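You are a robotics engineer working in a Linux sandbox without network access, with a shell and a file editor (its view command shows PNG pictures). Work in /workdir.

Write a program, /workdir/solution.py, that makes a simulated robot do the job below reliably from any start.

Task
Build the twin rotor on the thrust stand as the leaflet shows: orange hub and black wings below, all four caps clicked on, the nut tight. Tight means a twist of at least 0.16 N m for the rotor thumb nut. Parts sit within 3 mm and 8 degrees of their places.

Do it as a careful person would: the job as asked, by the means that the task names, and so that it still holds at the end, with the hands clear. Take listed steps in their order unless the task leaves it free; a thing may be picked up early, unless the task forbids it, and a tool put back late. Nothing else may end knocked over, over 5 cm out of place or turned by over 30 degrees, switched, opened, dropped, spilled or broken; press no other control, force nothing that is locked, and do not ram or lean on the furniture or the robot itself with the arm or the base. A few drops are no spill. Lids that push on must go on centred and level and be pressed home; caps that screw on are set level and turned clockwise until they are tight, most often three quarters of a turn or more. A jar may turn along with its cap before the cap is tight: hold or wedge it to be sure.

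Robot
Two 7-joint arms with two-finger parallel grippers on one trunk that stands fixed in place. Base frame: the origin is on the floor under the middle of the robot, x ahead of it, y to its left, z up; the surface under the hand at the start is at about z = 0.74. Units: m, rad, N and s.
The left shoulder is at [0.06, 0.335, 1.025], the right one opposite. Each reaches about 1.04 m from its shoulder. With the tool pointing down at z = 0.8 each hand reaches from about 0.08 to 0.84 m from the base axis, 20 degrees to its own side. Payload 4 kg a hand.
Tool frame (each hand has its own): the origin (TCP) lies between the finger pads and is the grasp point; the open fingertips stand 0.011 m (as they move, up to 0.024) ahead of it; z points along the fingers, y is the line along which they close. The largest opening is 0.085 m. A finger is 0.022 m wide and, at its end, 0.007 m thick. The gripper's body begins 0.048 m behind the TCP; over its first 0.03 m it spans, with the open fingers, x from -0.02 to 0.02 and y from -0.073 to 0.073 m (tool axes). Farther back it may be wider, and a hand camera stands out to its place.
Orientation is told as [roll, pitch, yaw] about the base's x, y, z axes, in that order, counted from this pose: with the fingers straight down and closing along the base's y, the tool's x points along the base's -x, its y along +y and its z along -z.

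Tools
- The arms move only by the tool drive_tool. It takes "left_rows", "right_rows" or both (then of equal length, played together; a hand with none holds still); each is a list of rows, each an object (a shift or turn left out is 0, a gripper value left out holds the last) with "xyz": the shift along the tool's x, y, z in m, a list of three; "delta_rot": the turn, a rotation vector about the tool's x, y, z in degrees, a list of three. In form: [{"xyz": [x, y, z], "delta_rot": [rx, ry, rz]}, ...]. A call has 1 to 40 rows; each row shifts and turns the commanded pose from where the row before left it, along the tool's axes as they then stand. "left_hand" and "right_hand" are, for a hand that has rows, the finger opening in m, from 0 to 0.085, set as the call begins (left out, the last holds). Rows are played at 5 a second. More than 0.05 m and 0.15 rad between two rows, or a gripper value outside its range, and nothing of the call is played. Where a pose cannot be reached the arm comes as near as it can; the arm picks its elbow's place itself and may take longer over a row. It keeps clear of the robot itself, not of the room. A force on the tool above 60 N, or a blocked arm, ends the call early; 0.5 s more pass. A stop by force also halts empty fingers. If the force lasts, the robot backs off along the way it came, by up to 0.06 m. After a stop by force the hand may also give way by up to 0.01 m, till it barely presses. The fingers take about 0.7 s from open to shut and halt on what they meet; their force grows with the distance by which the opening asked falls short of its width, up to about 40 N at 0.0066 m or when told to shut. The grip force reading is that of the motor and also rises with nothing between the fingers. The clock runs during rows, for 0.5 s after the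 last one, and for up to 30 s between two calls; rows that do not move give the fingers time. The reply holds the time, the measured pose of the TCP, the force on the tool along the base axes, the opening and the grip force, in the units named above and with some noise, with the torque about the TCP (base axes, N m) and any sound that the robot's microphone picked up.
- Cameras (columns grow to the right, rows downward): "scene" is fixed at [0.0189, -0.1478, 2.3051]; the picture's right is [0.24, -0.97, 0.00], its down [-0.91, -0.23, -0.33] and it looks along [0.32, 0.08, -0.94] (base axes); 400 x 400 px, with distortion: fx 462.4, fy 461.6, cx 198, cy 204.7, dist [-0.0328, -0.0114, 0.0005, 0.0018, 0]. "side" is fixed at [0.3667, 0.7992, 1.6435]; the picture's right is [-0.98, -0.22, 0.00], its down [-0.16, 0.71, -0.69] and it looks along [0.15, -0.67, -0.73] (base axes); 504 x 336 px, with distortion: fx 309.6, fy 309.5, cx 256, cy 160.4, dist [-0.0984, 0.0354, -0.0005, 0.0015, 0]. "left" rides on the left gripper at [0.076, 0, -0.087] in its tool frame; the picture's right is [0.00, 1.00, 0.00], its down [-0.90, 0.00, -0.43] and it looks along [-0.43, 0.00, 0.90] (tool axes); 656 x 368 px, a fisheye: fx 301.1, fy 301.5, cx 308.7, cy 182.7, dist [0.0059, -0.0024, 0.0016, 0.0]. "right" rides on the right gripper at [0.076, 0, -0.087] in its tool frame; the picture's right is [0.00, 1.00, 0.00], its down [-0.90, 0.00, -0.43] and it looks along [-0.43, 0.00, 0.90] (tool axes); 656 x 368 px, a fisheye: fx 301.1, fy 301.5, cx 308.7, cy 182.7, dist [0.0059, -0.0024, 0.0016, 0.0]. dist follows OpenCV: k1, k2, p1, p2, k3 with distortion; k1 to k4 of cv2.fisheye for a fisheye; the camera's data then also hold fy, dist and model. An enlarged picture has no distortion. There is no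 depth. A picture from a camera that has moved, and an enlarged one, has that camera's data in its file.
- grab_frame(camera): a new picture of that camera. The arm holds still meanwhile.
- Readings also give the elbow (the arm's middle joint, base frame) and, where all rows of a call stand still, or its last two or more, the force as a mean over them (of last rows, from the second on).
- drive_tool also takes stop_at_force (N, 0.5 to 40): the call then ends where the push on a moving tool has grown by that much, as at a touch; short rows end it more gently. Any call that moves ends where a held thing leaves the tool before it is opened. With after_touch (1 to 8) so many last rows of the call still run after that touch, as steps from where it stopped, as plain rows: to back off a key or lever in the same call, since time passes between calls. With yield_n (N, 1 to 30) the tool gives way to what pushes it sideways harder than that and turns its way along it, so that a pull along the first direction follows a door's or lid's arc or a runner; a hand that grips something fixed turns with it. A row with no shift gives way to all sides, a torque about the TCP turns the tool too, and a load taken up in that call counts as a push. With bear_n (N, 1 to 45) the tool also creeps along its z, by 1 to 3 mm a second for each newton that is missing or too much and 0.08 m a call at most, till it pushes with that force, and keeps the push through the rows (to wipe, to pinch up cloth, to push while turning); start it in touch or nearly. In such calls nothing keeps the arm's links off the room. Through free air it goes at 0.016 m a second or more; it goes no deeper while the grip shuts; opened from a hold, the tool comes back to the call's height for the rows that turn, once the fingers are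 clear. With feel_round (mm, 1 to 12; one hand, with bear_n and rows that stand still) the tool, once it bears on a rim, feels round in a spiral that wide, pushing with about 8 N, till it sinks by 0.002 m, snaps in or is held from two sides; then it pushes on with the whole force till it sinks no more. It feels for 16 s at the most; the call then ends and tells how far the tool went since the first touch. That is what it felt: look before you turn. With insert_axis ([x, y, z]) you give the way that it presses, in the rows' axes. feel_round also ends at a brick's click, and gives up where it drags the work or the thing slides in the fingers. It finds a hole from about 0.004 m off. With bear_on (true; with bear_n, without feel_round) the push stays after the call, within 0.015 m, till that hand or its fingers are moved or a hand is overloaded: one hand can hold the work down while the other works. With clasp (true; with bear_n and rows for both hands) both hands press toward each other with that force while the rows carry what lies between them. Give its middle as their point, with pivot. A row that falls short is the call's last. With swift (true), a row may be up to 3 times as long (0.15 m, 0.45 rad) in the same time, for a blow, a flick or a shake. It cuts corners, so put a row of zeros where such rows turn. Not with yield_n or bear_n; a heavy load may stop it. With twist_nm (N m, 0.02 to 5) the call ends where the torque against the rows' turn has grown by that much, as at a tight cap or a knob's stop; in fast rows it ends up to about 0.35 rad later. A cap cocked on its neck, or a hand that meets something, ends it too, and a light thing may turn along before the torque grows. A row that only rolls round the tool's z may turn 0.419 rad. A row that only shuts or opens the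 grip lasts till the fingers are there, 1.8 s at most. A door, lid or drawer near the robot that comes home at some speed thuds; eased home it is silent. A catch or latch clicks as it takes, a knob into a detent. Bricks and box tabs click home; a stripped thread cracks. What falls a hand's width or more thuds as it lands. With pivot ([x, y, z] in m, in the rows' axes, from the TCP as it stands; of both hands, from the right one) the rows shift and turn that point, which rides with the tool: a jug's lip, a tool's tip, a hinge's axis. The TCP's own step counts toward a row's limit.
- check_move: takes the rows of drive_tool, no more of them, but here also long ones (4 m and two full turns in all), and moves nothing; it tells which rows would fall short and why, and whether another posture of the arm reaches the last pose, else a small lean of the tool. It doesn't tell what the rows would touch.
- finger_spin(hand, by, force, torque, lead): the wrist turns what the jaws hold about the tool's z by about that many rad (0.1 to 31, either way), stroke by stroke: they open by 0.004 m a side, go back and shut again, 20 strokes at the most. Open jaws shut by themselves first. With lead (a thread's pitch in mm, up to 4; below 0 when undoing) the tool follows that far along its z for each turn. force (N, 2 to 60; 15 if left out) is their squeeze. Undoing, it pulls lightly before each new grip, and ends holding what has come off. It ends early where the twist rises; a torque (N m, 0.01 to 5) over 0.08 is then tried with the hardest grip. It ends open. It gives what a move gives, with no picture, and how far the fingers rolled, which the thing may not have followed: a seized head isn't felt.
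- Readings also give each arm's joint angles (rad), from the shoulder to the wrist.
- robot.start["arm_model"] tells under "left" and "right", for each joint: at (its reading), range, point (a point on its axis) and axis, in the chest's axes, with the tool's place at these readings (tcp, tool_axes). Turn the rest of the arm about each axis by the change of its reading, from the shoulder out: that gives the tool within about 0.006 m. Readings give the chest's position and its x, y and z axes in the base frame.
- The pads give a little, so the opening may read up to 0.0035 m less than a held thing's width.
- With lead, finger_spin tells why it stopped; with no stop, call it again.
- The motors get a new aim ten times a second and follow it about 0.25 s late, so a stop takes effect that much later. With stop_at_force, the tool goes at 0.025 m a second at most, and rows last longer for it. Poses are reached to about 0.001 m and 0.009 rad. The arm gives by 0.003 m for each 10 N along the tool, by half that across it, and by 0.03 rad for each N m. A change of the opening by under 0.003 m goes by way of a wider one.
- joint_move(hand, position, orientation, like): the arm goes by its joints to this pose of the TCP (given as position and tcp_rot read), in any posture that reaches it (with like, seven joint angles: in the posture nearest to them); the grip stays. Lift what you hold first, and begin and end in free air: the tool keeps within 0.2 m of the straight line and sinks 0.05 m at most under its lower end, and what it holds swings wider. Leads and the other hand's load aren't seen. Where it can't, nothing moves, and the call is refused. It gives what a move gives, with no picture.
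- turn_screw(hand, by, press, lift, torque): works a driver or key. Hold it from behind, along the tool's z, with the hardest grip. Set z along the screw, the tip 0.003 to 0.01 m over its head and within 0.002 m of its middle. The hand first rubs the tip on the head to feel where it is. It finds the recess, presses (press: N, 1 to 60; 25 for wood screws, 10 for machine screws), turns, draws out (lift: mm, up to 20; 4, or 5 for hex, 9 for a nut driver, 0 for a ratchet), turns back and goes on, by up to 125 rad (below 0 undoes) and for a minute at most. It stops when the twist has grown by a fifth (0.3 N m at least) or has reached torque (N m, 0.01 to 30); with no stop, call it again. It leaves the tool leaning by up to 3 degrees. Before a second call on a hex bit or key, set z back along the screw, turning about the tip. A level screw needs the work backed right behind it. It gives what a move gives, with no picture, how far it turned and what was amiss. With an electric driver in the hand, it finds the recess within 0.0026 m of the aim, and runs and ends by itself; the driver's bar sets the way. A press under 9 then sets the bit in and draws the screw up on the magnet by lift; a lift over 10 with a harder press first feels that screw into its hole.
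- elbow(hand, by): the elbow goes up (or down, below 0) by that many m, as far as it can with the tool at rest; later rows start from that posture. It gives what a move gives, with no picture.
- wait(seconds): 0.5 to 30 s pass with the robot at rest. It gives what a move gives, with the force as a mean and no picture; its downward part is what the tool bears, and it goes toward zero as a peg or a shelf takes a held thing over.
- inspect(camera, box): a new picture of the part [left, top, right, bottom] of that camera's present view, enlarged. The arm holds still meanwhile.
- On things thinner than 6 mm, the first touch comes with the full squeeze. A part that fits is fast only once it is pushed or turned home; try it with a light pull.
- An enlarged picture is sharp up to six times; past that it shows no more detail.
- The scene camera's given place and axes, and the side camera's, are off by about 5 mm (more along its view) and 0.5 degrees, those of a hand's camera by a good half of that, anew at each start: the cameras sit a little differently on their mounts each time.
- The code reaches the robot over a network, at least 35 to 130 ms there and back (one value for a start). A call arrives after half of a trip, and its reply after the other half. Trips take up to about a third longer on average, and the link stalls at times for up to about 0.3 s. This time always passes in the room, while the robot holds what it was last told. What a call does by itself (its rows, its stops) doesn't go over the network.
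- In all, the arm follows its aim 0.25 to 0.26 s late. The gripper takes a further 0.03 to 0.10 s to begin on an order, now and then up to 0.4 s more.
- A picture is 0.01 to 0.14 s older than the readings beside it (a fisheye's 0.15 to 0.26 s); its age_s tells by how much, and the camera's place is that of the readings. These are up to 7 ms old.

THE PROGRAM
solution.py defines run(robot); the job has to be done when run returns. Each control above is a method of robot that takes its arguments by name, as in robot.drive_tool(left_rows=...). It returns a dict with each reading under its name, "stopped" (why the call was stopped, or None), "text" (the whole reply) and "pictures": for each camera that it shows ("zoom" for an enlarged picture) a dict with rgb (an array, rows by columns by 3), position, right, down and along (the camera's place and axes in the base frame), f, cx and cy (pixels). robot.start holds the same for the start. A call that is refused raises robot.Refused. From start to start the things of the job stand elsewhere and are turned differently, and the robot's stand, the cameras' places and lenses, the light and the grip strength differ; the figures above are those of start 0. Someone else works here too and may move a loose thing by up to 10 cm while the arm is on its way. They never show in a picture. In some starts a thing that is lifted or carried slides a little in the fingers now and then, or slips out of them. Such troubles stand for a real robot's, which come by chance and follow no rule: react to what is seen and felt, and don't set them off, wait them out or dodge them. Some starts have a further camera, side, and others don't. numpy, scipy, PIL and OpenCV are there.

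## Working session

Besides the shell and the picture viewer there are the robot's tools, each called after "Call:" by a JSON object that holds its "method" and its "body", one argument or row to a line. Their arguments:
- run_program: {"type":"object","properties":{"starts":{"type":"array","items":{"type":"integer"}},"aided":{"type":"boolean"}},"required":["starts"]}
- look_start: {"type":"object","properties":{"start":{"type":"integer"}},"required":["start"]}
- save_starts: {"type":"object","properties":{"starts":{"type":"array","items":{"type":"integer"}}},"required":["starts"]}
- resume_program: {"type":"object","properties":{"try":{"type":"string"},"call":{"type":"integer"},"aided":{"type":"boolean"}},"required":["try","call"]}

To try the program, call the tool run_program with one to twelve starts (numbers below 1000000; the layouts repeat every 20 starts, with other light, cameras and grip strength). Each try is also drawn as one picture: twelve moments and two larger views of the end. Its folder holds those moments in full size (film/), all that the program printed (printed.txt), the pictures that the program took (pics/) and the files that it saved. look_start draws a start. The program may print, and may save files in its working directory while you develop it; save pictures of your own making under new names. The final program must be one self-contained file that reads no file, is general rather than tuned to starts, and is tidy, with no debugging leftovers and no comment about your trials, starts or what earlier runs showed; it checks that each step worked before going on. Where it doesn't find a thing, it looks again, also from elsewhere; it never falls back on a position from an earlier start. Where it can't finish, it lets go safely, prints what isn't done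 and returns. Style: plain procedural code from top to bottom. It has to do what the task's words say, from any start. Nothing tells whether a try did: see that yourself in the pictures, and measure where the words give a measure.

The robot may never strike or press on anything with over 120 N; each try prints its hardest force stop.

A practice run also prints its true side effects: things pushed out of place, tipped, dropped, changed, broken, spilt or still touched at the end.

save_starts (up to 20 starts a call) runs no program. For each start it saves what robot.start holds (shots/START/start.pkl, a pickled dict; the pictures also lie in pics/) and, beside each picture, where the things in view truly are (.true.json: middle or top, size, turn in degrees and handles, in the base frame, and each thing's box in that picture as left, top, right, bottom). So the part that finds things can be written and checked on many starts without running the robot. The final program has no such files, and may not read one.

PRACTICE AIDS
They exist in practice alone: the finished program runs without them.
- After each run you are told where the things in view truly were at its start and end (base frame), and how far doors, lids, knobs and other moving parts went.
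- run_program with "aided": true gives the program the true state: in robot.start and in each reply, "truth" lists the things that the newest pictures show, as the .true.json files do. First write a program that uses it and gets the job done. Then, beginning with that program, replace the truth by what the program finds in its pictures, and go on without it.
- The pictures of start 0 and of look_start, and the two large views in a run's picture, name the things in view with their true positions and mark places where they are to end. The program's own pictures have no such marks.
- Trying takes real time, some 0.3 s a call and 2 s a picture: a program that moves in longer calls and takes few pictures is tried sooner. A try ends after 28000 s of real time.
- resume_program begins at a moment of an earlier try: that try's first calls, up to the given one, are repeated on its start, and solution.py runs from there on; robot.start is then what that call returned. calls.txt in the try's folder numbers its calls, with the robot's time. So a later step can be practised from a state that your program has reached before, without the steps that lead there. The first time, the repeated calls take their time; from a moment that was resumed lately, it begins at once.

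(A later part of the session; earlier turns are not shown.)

```bash
cd /workdir && cut -c1-220 runs/015_start1/detail.txt
```

```text
[0/0 c0 #0] checkpoint 0
[78/108 c37 #15] left [-2.48  2.22 -0.62  0.93 -2.97  4.09 -1.22  1.16 -0.77] [454.8 20.1 740.1 | -0.0 -0.0 0.1]
[106/142 c49 #20] right [-2.02 -0.5   1.49 -0.83  1.43  0.36 -1.09  0.74 -1.07] [455.1 20.1 740.1 | -0.0 -0.0 -0.2]
[106/204 c49 #20] leaflet 0.59 [666. 206.]; rest 0.96 [485. 295.]; rest 0.72 [ 485. -254.]; motor 0.74 [549.  -2.]; motor 0.41 [ 371. -275.]; orange hub 0.76 [290. 247.]; black wing 0.87 [586. 331.]; black wing 0.85 [459
[106/226 c51 #20] motor right tilt +38 grip 3 cost 2.9 from [549.0 -1.6 739.9 | -0.0 0.0 0.0] to stand
[142/233 c53 #21]    seen [549.1 -2.0 739.9 | 0.0 0.0 0.0] 0.97 moved [0.1 -0.4 0.0 | 0.0 0.0 -0.0]
[148/239 c55 #21]    shut 44.0 [-0.1  0.3 -0.3] 29.7 [2.4 -0.4 -0.2 | -0.1 0.3 0.3]
[155/257 c58 #22]    held [0.1 -0.2 -0.4 | -0.0 -0.1 0.0] 0.93 slid [0.1 -0.3 -0.4 | -0.1 -0.5 0.0] 0.93
[170/279 c61 #22]    lower to -3.0: [-0.4 -0.0 0.1 | 0.0 0.0 -0.2] [-3.  -0.2  7. ]  
[175/287 c65 #23]    after [-0.4 -0.2 -0.1 | 0.0 -0.0 -0.0] 0.90
[182/294 c67 #23] checkpoint 1
[182/296 c69 #23] orange hub right tilt -38 grip 35 cost 3.0 from [290.1 246.8 740.0 | -0.0 -0.0 35.8] to stand
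[189/304 c71 #24]    seen [289.8 247.3 739.9 | 0.0 -0.0 36.7] 0.90 moved [-0.0 0.6 -0.1 | 0.0 0.0 0.9]
[195/312 c73 #24]    shut 22.0 [-0.6  0.8  1. ] 29.7 [-1.3 1.4 1.1 | -0.1 -0.0 -0.1]
[205/331 c76 #25]    held [0.2 0.3 -0.1 | -0.0 -0.0 3.8] 0.63 slid [0.6 0.3 -0.8 | 0.2 1.2 3.9] 0.88
[218/355 c79 #25]    lower to -3.0: [-0.6 0.5 0.0 | -0.0 0.0 0.2] [-0.1  2.8  6.1]  
[223/365 c83 #26]    hub [0.2 -0.2 60.0 | -0.0 0.0 -89.7] 0.88
[223/365 c83 #26]    after [0.1 0.1 -0.5 | 0.0 0.0 0.1] 0.80
[230/373 c85 #26] checkpoint 2
[230/397 c87 #26] cap right tilt -15 grip 5 cost 1.7 from [460.6 -113.3 740.0 | -0.0 -0.0 0.0] to TABLE [330.0 230.0 740.0 | 0.0 0.0 0.0]
[247/403 c89 #27]    seen [461.7 -113.8 740.0 | -0.0 -0.0 0.0] 0.98 moved [1.1 -0.5 -0.0 | -0.0 0.0 0.0]
[254/412 c91 #27]    shut 15.9 [0.5 0.  0. ] 30.1 [-1.9 1.1 -0.6 | 0.0 -0.1 -0.1]
[266/432 c94 #27]    lower to -4.0: [0.7 0.0 -0.0 | -0.1 -0.1 -0.1] [ 0.5  0.3 -0.9] STOP 
[275/461 c99 #27] black wing left tilt +15 grip 0 cost 4.2 from [459.3 543.9 739.8 | 0.0 2.3 -74.7] to orange hub
[291/472 c103 #29]    seen [458.9 543.2 741.0 | -1.9 2.6 -74.4] 0.98 moved [0.5 -0.6 1.2 | -1.9 0.3 0.3]
[296/478 c105 #29]    shut 15.9 [ 0.6 -0.3  0.8] 30.4 [-0.2 -0.4 0.1 | -0.1 -0.1 0.1]
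[304/494 c108 #30]    held [-0.0 0.0 -0.0 | -0.0 0.1 -0.3] 0.92 slid [1.6 0.1 1.3 | -0.0 -0.1 -0.1] 0.98
[304/494 c108 #30]    hub [0.2 -0.0 60.0 | -0.0 0.0 -89.3] 0.75
[312/508 c110 #30]    lower to -3.0: [-0.3 0.4 0.2 | 0.0 -0.1 -0.0] [-1.1  1.3  5.9]  
[317/517 c114 #31]    hub [0.1 -0.1 60.0 | -0.0 0.0 -88.9] 0.70
[317/517 c114 #31]    after [0.1 0.2 0.3 | 0.0 3.6 -0.1] 0.90
[322/523 c116 #31] checkpoint 3
[322/524 c118 #31] black wing left tilt +15 grip 0 cost 4.0 from [586.2 330.6 740.2 | 0.0 2.7 99.1] to orange hub
[330/536 c122 #33]    seen [585.8 330.1 740.5 | -0.2 3.1 99.2] 0.96 moved [-0.4 0.5 0.3 | -0.2 0.4 0.1]
[336/543 c124 #33]    shut 16.1 [-0.5  0.6 -0.2] 29.6 [-0.7 -0.2 0.4 | -0.2 0.1 0.2]
[343/559 c127 #34]    held [-0.1 -0.1 0.1 | 0.0 0.0 0.7] 0.62 slid [-2.5 -0.1 -1.0 | -0.0 3.4 -0.1] 0.94
[343/559 c127 #34]    hub [-0.0 -0.1 60.0 | -0.0 0.0 -88.7] 0.71
[350/575 c129 #34]    lower to -3.0: [-1.1 0.0 -0.8 | -0.2 0.1 -0.1] [-0.2 -1.3  4.8]  
[355/584 c133 #35]    hub [0.3 0.1 60.0 | -0.0 0.0 -88.6] 0.71
[355/585 c133 #35]    after [0.0 0.7 0.4 | -0.0 3.1 0.2] 0.87
[361/591 c135 #35] checkpoint 4
[361/596 c137 #35] cap right tilt +25 grip 2 cost 2.5 from [341.3 118.7 740.0 | 0.0 0.0 0.0] to orange hub
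[370/606 c139 #36]    seen [341.6 119.1 740.0 | 0.0 0.0 0.0] 0.96 moved [0.3 0.3 -0.0 | 0.0 -0.0 0.0]
[377/615 c141 #36]    shut 15.6 [ 0.2 -0.2  0. ] 29.6 [0.5 -0.7 -0.4 | -0.1 0.0 0.2]
[386/637 c144 #37]    held [-0.1 -0.0 0.1 | -0.0 0.0 -0.0] 0.74 slid [-2.5 -0.1 -1.2 | -0.1 -2.9 0.0] 0.96
[386/637 c144 #37]    hub [-0.2 -0.1 60.0 | -0.0 0.0 -88.4] 0.70
[392/650 c146 #37]    lower to -3.0: [0.7 1.4 7.2 | 0.1 0.2 0.2] [-1.2  0.   2.1] STOP 
[396/658 c148 #37]    lower to -3.0: [1.0 0.8 7.3 | -0.1 0.1 0.2] [-0.6  0.2  1. ] STOP 
[399/666 c150 #37]    lower to -3.0: [0.6 0.5 7.3 | 0.2 0.2 0.2] [-0.6 -0.3  1.5] STOP 
[403/675 c152 #37]    lower to -3.0: [-1.4 -0.5 -1.1 | -0.0 0.1 0.5] [-0.3  2.7  6.3]  heard: snap
[404/679 c153 #37]    squared by -1.6
[408/687 c156 #38]    hub [-0.1 0.0 60.0 | -0.0 0.0 -91.1] 0.82
[408/687 c156 #38]    after [-0.0 -0.0 0.8 | 0.0 -0.0 -0.0] 0.68
[415/694 c158 #38] checkpoint 5
[415/699 c160 #38] cap left tilt +25 grip 2 cost 3.0 from [330.0 229.3 740.0 | -0.1 -0.1 -90.1] to orange hub
[422/707 c162 #39]    seen [330.8 227.2 739.9 | -0.1 -0.1 -90.1] 1.00 moved [2.0 0.7 -0.0 | 0.0 0.0 0.0]
[428/715 c164 #39]    shut 16.0 [-0.2 -0.5  0.5] 29.9 [-1.8 2.2 -0.4 | -0.1 -0.1 0.1]
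[436/735 c167 #40]    held [-0.0 -0.0 0.0 | -0.0 -0.0 -0.0] 0.84 slid [-2.3 0.1 -1.6 | 0.0 -2.1 -0.0] 1.00
[436/735 c167 #40]    hub [0.2 0.1 60.0 | -0.0 0.0 -91.0] 0.65
[442/747 c169 #40]    lower to -3.0: [-1.8 -0.2 0.0 | -0.2 0.2 0.3] [-0.2 -0.7  2. ]  
[445/753 c170 #40]    lower to -12.0: [-1.9 -0.5 -1.7 | -0.2 0.5 0.2] [-2.5  1.4 15.8]  heard: snap
[449/762 c174 #41]    hub [0.1 0.1 60.0 | -0.0 0.0 -90.9] 0.71
[449/762 c174 #41]    after [0.0 0.0 -0.3 | -0.0 -0.0 -0.0] 0.94
[458/770 c177 #41] checkpoint 6
[458/772 c179 #41] spacer left tilt -50 grip 8 cost 4.8 from [479.7 167.9 739.9 | -0.0 0.0 0.0] to stand
[465/780 c181 #42]    seen [479.6 167.7 739.9 | -0.0 0.0 0.0] 0.85 moved [-0.1 -0.2 -0.0 | -0.0 0.0 0.0]
[472/786 c183 #42]    shut 22.1 [0.3 0.8 0.2] 29.8 [1.1 -0.8 0.0 | -0.2 -0.1 0.3]
[479/802 c186 #43]    held [-0.0 0.1 -0.0 | 0.0 -0.0 0.0] 0.56 slid [-5.5 0.1 -4.9 | 0.1 10.9 -0.0] 0.79
[485/811 c188 #43]    lower to -3.0: [-0.6 0.2 100.4 | -0.1 0.4 0.0] [0.3 0.1 1.9] STOP 
[488/817 c190 #43]    lower to -3.0: [-1.1 0.2 100.3 | -0.3 0.1 -0.2] [ 0.4 -0.4  0.7] STOP 
[492/823 c192 #43]    lower to -3.0: [-0.9 0.4 100.4 | 0.0 0.4 -0.3] [0.1 0.3 1.2] STOP 
[495/829 c194 #43]    lower to -3.0: [-0.1 0.9 100.1 | -0.2 0.1 -0.4] [ 0.1 -0.2  1.6] STOP 
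[499/835 c196 #43]    lower to -3.0: [-1.1 -0.0 100.2 | -0.3 0.4 -0.4] [0.3 1.1 1.2] STOP 
[508/852 c198 #43]    lower to -3.0: [-1.8 0.8 -3.8 | 0.1 -0.0 -0.1] [-1.9 -2.4  0.1]  
[512/859 c201 #44]    after [0.2 -0.2 -0.5 | 0.0 0.0 0.0] 0.55
[519/866 c203 #44] checkpoint 7
[519/870 c205 #44] motor left tilt +38 grip 3 cost 2.9 from [371.2 -274.8 740.0 | 0.0 -0.0 0.0] to stand
[528/882 c207 #45]    seen [371.5 -275.2 739.8 | -0.0 -0.0 0.0] 0.95 moved [0.3 -0.4 -0.2 | -0.0 0.0 0.0]
[534/890 c209 #45]    shut 44.1 [ 0.2  0.5 -0.4] 29.9 [-0.0 -0.5 -0.7 | 0.2 -0.1 0.1]
[542/909 c212 #46]    held [-0.1 -0.1 -0.1 | -0.0 -0.0 0.0] 0.83 slid [-0.4 -0.1 -0.2 | 0.1 -0.7 -0.0] 0.91
[553/930 c215 #46]    lower to -3.0: [0.3 0.2 -0.3 | -0.1 0.1 0.0] [3.2 0.1 4.1]  
[558/939 c219 #47]    after [-0.3 0.3 -0.8 | 0.0 0.0 0.0] 0.88
[565/948 c221 #47] checkpoint 8
[565/950 c223 #47] blue hub right tilt +0 grip 0 cost 2.5 from [473.4 -408.2 739.8 | 0.0 0.0 145.0] to stand
[570/959 c225 #48]    seen [474.1 -408.7 739.7 | 0.0 -0.0 145.1] 0.88 moved [-0.8 0.1 -0.1 | -0.0 -0.0 0.1]
[576/966 c227 #48]    shut 21.9 [0.1 0.  1.5] 29.4 [0.6 -1.0 -1.7 | 0.0 0.1 -0.1]
[584/983 c230 #49]    held [0.1 -0.2 0.1 | 0.0 -0.0 6.1] 0.87 slid [0.4 -0.2 0.5 | 0.2 -0.2 6.1] 0.84
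[594/1000 c232 #49]    lower to -3.0: [-0.2 -0.0 -0.8 | 0.1 -0.0 0.1] [-1.2 -0.3  3.1]  
[598/1012 c236 #50]    hub [0.1 -0.2 134.0 | 0.0 0.0 0.2] 0.90
[598/1012 c236 #50]    after [-0.1 -0.0 -0.4 | 0.0 0.0 0.0] 0.90
[604/1018 c238 #50] checkpoint 9
[604/1032 c240 #50] white wing left tilt +0 grip 6 cost 4.8 from [225.5 -138.5 740.9 | 0.0 2.3 -72.7] to blue hub
[618/1046 c244 #52]    seen [227.5 -139.5 740.8 | 2.5 1.5 -72.8] 0.96 moved [1.5 1.6 -0.0 | 2.5 -0.9 -0.1]
[624/1052 c246 #52]    shut 16.2 [0.7 0.9 0.3] 29.3 [0.2 -0.3 0.3 | -0.2 -0.0 0.3]
[636/1072 c249 #53]    held [-0.1 0.0 0.1 | 0.0 0.0 0.1] 0.91 slid [0.7 0.1 1.3 | 0.0 0.8 0.1] 0.98
[636/1073 c249 #53]    hub [0.1 0.0 134.0 | 0.0 0.0 1.0] 0.38
[644/1089 c251 #53]    lower to -3.0: [-0.2 -0.3 4.2 | 0.1 -0.1 0.1] [0.6 0.5 1.6] STOP 
[647/1097 c253 #53]    lower to -3.0: [0.1 -0.6 4.0 | 0.1 -0.1 -0.0] [0.1 0.  0.8] STOP 
[650/1109 c255 #53]    lower to -3.0: [-0.6 -0.5 4.3 | 0.1 -0.1 -0.0] [-0.2  0.3  0.9] STOP 
[654/1120 c257 #53]    lower to -3.0: [0.6 -0.2 4.1 | 0.1 -0.1 -0.0] [-0.2  0.2  1.2] STOP 
[657/1133 c259 #53]    lower to -3.0: [-0.2 -0.4 4.2 | 0.1 -0.1 0.1] [-0.8  0.4  1.2] STOP 
[660/1143 c261 #53]    lower to -3.0: [0.1 0.2 4.3 | 0.1 -0.1 -0.0] [-0.3  0.3 -0.3] STOP 
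[663/1151 c264 #54]    held [-0.0 0.0 0.1 | 0.0 0.0 0.0] 0.91 slid [1.2 -0.0 1.6 | 0.0 0.6 0.1] 0.99
[663/1151 c264 #54]    hub [0.2 -0.0 134.0 | 0.0 0.0 -2.8] 0.72
[671/1164 c266 #54]    lower to -3.0: [-0.0 -0.5 4.4 | 0.1 -0.1 -0.1] [-0.3  0.7  1.6] STOP 
[674/1174 c268 #54]    lower to -3.0: [-0.0 -0.7 4.4 | 0.1 -0.1 -0.1] [0.9 1.6 1.6] STOP 
[677/1186 c270 #54]    lower to -3.0: [-0.6 -0.6 4.5 | 0.1 -0.1 -0.1] [-1.6 -0.2  0.5] STOP 
[681/1198 c272 #54]    lower to -3.0: [0.2 -0.7 4.5 | 0.1 -0.1 -0.1] [-0.9 -0.2  1.6] STOP 
[684/1210 c274 #54]    lower to -3.0: [-0.1 -1.0 4.3 | 0.1 -0.1 -0.1] [-0.6 -0.3  2.3] STOP 
[687/1221 c276 #54]    lower to -3.0: [-0.2 -0.2 4.4 | 0.1 -0.1 -0.2] [-0.5  0.4  1.3] STOP 
[690/1228 c278 #54]    SETBACK it doesn't go on
[707/1251 c282 #54]    lower to -4.0: [0.0 0.5 1.4 | 0.1 -0.5 -0.1] [1.5 0.2 1.2] STOP 
[756/1336 c309 #64] leaflet 0.59 [666. 206.]; rest 0.95 [485. 295.]; rest 0.73 [ 484. -254.]; white wing 0.90 [ 614. -224.]; white wing 0.88 [ 328. -210.]; cap 0.96 [ 268. -406.]; cap 0.92 [264. 352.]; panel 0.66 [ 649. 
[756/1362 c311 #64] white wing left tilt -15 grip 12 cost 4.3 from [328.3 -209.9 740.9 | 0.0 2.1 134.3] to blue hub
[785/1373 c315 #66]    seen [329.5 -210.7 740.9 | 0.9 2.0 134.8] 0.94 moved [-1.5 -0.3 -0.0 | 0.9 -0.0 0.5]
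[791/1381 c317 #66]    shut 15.8 [-0.8 -1.2  0.2] 29.8 [0.7 0.0 0.1 | -0.0 0.1 0.0]
[799/1393 c319 #66]    SETBACK stopped in row 8 (left hand): the held thing left the tool
[839/1469 c344 #76] leaflet 0.59 [666. 206.]; rest 0.77 [ 485. -254.]; rest 0.72 [485. 295.]; white wing 0.94 [458. 217.]; white wing 0.91 [ 614. -224.]; cap 0.96 [264. 351.]; cap 0.93 [ 268. -406.]; panel 0.65 [ 649. -1
[839/1497 c346 #76] white wing right tilt +15 grip 0 cost 4.7 from [613.7 -224.1 741.5 | 0.0 2.7 -53.5] to blue hub
[869/1509 c350 #78]    seen [613.9 -223.8 741.6 | 0.2 2.4 -53.4] 0.98 moved [-0.1 0.3 0.1 | 0.2 -0.4 0.1]
[875/1517 c352 #78]    shut 15.9 [-0.5  0.4 -0.6] 29.9 [-0.1 -0.8 -0.4 | 0.0 0.3 0.1]
[883/1533 c355 #79]    held [0.1 -0.1 -0.1 | -0.0 -0.0 -0.4] 0.98 slid [0.5 -0.2 -0.0 | -0.1 -0.4 -0.3] 0.98
[883/1533 c355 #79]    hub [0.0 -0.0 134.0 | 0.0 0.0 -6.2] 0.74
[890/1555 c357 #79]    lower to -3.0: [0.3 0.6 0.0 | -0.1 0.0 -0.0] [-2.7 -1.1  5.2]  
[892/1562 c358 #79]    squared by 6.2
[895/1570 c361 #80]    hub [-0.0 0.1 134.0 | 0.0 0.0 0.3] 0.84
[895/1570 c361 #80]    after [0.1 0.2 0.3 | -0.0 2.6 -0.4] 0.96
[900/1575 c363 #80] checkpoint 10
[900/1578 c365 #80] white wing left tilt -15 grip 12 cost 4.7 from [457.6 217.2 746.9 | 0.0 4.9 126.8] to blue hub
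[906/1588 c369 #82]    seen [457.6 217.9 746.4 | -2.9 4.2 126.9] 0.95 moved [0.7 -0.4 -0.4 | -2.9 -0.6 0.1]
[913/1594 c371 #82]    shut 16.0 [ 0.3 -0.4  0.2] 29.6 [1.4 0.5 -0.6 | 0.1 0.1 0.1]
[920/1611 c374 #83]    held [-0.1 0.0 -0.0 | -0.0 0.0 -0.3] 0.64 slid [-1.2 0.1 0.3 | -0.0 2.3 -0.3] 0.89
[920/1611 c374 #83]    hub [0.3 0.1 134.0 | 0.0 0.0 0.6] 0.68
[928/1630 c376 #83]    lower to -3.0: [0.8 0.5 -0.7 | -0.0 -0.1 -0.0] [-0.3 -0.2  2.8]  
[932/1643 c379 #84]    hub [0.6 0.1 134.0 | 0.0 0.0 0.1] 0.78
[932/1643 c379 #84]    after [-0.0 0.1 -0.2 | -0.0 1.9 -1.7] 0.98
[937/1649 c381 #84] checkpoint 11
[937/1652 c383 #84] cap right tilt +15 grip 1 cost 3.9 from [268.3 -406.4 740.0 | -0.0 0.0 0.0] to blue hub
[943/1660 c385 #85]    seen [269.3 -407.5 739.9 | -0.0 -0.0 0.0] 1.00 moved [1.1 -1.1 -0.0 | -0.0 -0.0 0.0]
[949/1668 c387 #85]    shut 15.6 [ 0.5 -0.6 -0.1] 29.4 [0.6 -0.3 -0.0 | 0.1 -0.2 -0.1]
[958/1685 c390 #86]    held [-0.1 0.0 0.1 | -0.0 0.0 0.0] 0.95 slid [-1.9 -0.2 -1.4 | -0.1 -1.3 0.0] 1.00
[958/1685 c390 #86]    hub [0.0 -0.0 134.0 | 0.0 0.0 -0.0] 0.72
[964/1698 c392 #86]    lower to -3.0: [0.3 0.6 1.1 | 0.2 0.1 -0.0] [-0.6 -1.1  4.3]  
[966/1709 c393 #86]    lower to -12.0: [0.1 1.0 -0.4 | 0.4 0.1 0.1] [-3.8 -1.7 17.8]  heard: snap
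[971/1719 c397 #87]    hub [-0.0 -0.2 134.0 | 0.0 0.0 0.6] 0.69
[971/1719 c397 #87]    after [-0.0 0.0 1.3 | -0.0 -0.0 -0.0] 0.87
[979/1726 c400 #87] checkpoint 12
[979/1728 c402 #87] cap left tilt +25 grip 2 cost 3.7 from [264.5 351.2 740.0 | -0.0 -0.0 0.0] to blue hub
[985/1735 c404 #88]    seen [264.6 351.8 740.0 | 0.0 -0.0 0.0] 1.00 moved [0.2 0.6 -0.0 | 0.0 -0.0 0.0]
[992/1741 c406 #88]    shut 15.7 [ 0.5 -0.6 -0.1] 29.9 [0.5 0.2 0.2 | -0.2 0.1 0.1]
[1004/1763 c409 #89]    held [-0.1 0.0 0.1 | 0.0 0.0 -0.0] 0.70 slid [-7.1 0.0 -3.4 | 0.0 15.3 -0.0] 0.92
[1004/1763 c409 #89]    hub [-0.1 -0.1 134.0 | 0.0 0.0 0.8] 0.70
[1010/1775 c411 #89]    lower to -3.0: [-1.3 0.6 5.2 | 0.0 0.5 -0.1] [ 1.6 -0.9  1.8] STOP 
[1014/1785 c413 #89]    lower to -3.0: [-0.9 0.6 5.1 | 0.2 0.4 -0.0] [-0.7 -0.4  2.2] STOP 
[1017/1795 c415 #89]    lower to -3.0: [-0.4 1.0 5.2 | -0.0 0.5 -0.1] [-0.3 -0.7  2. ] STOP 
[1021/1805 c417 #89]    lower to -3.0: [-1.0 1.4 4.8 | 0.1 0.5 -0.0] [ 0.9 -0.7  1.4] STOP 
[1025/1815 c419 #89]    lower to -3.0: [-0.2 2.0 5.1 | 0.2 0.5 -0.2] [ 0.8 -0.4  1.3] STOP 
[1028/1824 c421 #89]    lower to -3.0: [-1.6 0.2 4.8 | 0.1 0.8 -0.0] [ 1.  -0.5  1.4] STOP 
[1031/1832 c424 #90]    held [0.0 -0.0 -0.0 | -0.0 -0.0 0.0] 0.92 slid [3.7 -0.0 2.5 | -0.1 -15.6 0.0] 0.93
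[1031/1832 c424 #90]    hub [0.0 0.1 134.0 | 0.0 0.0 1.9] 0.71
[1037/1844 c426 #90]    lower to -3.0: [-1.1 0.5 5.0 | 0.4 0.4 -0.2] [1.4 0.1 1.7] STOP 
[1041/1853 c428 #90]    lower to -3.0: [-0.4 0.3 4.9 | 0.1 0.6 -0.0] [2.1 0.4 2.1] STOP 
[1044/1863 c430 #90]    lower to -3.0: [0.3 1.5 5.0 | 0.1 0.2 -0.0] [0.2 0.  2.5] STOP 
[1048/1873 c432 #90]    lower to -3.0: [0.2 -0.2 4.6 | 0.0 0.3 -0.1] [-0.3 -1.2  1.7] STOP 
[1051/1883 c434 #90]    lower to -3.0: [-0.5 0.6 5.0 | 0.0 0.5 -0.0] [1.4 0.3 2.9] STOP 
[1055/1894 c436 #90]    lower to -3.0: [-0.3 1.1 4.9 | 0.4 0.5 -0.1] [ 1.3 -0.2  1.6] STOP 
[1058/1900 c438 #90]    SETBACK it doesn't go on
[1071/1920 c442 #90]    lower to -4.0: [0.1 -0.4 -3.2 | 0.1 -0.0 -0.0] [-0.3 -0.1  3.5]  
[1114/1989 c469 #100] leaflet 0.59 [666. 206.]; rest 0.96 [485. 295.]; rest 0.75 [ 484. -254.]; cap 0.99 [335. 189.]; panel 0.69 [ 649. -100.]; nut 0.83 [584. 112.]
[1114/2000 c471 #100] cap right tilt -15 grip 5 cost 2.5 from [335.1 189.4 740.0 | 0.0 0.0 0.0] to blue hub
[1132/2007 c473 #101]    seen [335.6 189.2 740.0 | 0.0 0.0 0.0] 1.00 moved [0.5 -0.2 -0.0 | 0.0 0.0 0.0]
[1139/2013 c475 #101]    shut 15.7 [ 0.6 -0.1  0.2] 29.4 [-0.1 0.6 -0.3 | -0.1 0.0 0.2]
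[1146/2029 c478 #102]    held [-0.1 0.1 -0.0 | 0.0 -0.0 -0.0] 0.67 slid [0.5 0.3 -1.6 | 0.1 -1.6 0.0] 1.00
[1146/2029 c478 #102]    hub [0.2 -0.3 134.0 | 0.0 0.0 0.5] 0.89
[1152/2042 c480 #102]    lower to -3.0: [-0.1 -1.1 1.3 | -0.1 0.1 0.3] [-2.1 -0.3  9.1]  
[1155/2052 c481 #102]    lower to -12.0: [0.0 -1.9 0.2 | -0.4 0.4 0.2] [-3.2 -3.3 20. ]  heard: snap
[1160/2063 c485 #103]    hub [0.1 -0.4 134.0 | 0.0 0.0 -0.3] 0.82
[1160/2063 c485 #103]    after [0.1 0.1 -0.4 | -0.0 0.0 0.0] 1.00
[1165/2068 c487 #103] checkpoint 13
[1165/2069 c489 #103] panel right tilt -15 grip 5 cost 2.8 from [649.0 -100.4 739.9 | 0.0 0.0 28.2] to stand
[1171/2076 c491 #104]    seen [649.1 -100.3 739.7 | 0.0 0.0 28.5] 0.87 moved [0.2 0.0 -0.2 | 0.0 -0.0 0.3]
[1177/2082 c493 #104]    shut 23.7 [ 1.  -0.5  0.7] 29.4 [-0.4 -1.0 -0.6 | -0.1 -0.1 0.2]
[1185/2095 c496 #105]    held [0.1 0.3 -0.2 | 0.0 -0.0 -0.1] 0.97 slid [0.2 0.3 -0.5 | 0.1 -0.3 -0.1] 0.98
[1194/2108 c498 #105]    lower to -3.0: [0.1 -0.1 -0.6 | 0.0 0.2 0.3] [ 0.4 -0.8  2.2]  
[1198/2117 c501 #106]    after [0.1 -0.0 -0.9 | -0.0 0.0 0.3] 0.81
[1203/2121 c503 #106] checkpoint 14
[1203/2123 c505 #106] nut left tilt +0 grip 0 cost 1.6 from [584.3 111.6 739.9 | 0.0 0.0 0.0] to stand
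[1208/2130 c507 #107]    seen [585.0 111.7 739.9 | 0.0 0.0 0.0] 0.90 moved [0.7 0.1 -0.0 | 0.0 -0.0 0.0]
[1215/2135 c509 #107]    shut 30.8 [-0.9  0.5  1.6] 29.4 [-0.2 1.4 0.2 | -0.2 -0.0 0.2]
[1221/2148 c512 #108]    held [0.1 0.0 -0.1 | 0.0 -0.0 0.0] 0.77 slid [-3.1 -0.1 -3.9 | -0.1 3.0 -0.0] 0.89
[1226/2155 c514 #108]    lower to 9.5: [-1.1 -0.9 10.3 | -0.2 0.1 0.1] [-0.1 -0.3  1.8]  
[1292/2238 c515 #108]    spin [-0.7 -2.7 7.6 | -2.2 2.3 60.0] [-0.4  1.1 -0.6] 0.0471 
      fingers rolled: 17.802 / strokes: 6
[1351/2317 c516 #108]    spin [-1.3 -3.2 6.8 | -1.8 3.0 59.9] [0.  0.8 0. ] 0.0471 
      fingers rolled: 12.566 / strokes: 5
[1420/2390 c517 #108]    spin [2.3 -3.1 6.1 | -1.0 4.6 121.3] [-0.1  1.   0. ] 0.0471 
      fingers rolled: 11.903 / strokes: 6 / stopped: the twist at the wrist rose to the torque asked for
[1431/2403 c518 #108]    spin [2.5 -3.5 6.3 | -0.8 4.6 120.2] [ 0.1  0.4 -0.3] 0.0471 
      fingers rolled: 0.017 / strokes: 2 / stopped: the twist at the wrist rose to the torque asked for
[1443/2416 c519 #108]    spin [2.6 -3.8 6.5 | -0.7 4.7 119.3] [ 0.2  0.2 -0.3] 0.0465 
      fingers rolled: 0.017 / strokes: 2 / stopped: the twist at the wrist rose to the torque asked for
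[1448/2421 c521 #108]    SETBACK the arm fell short
```

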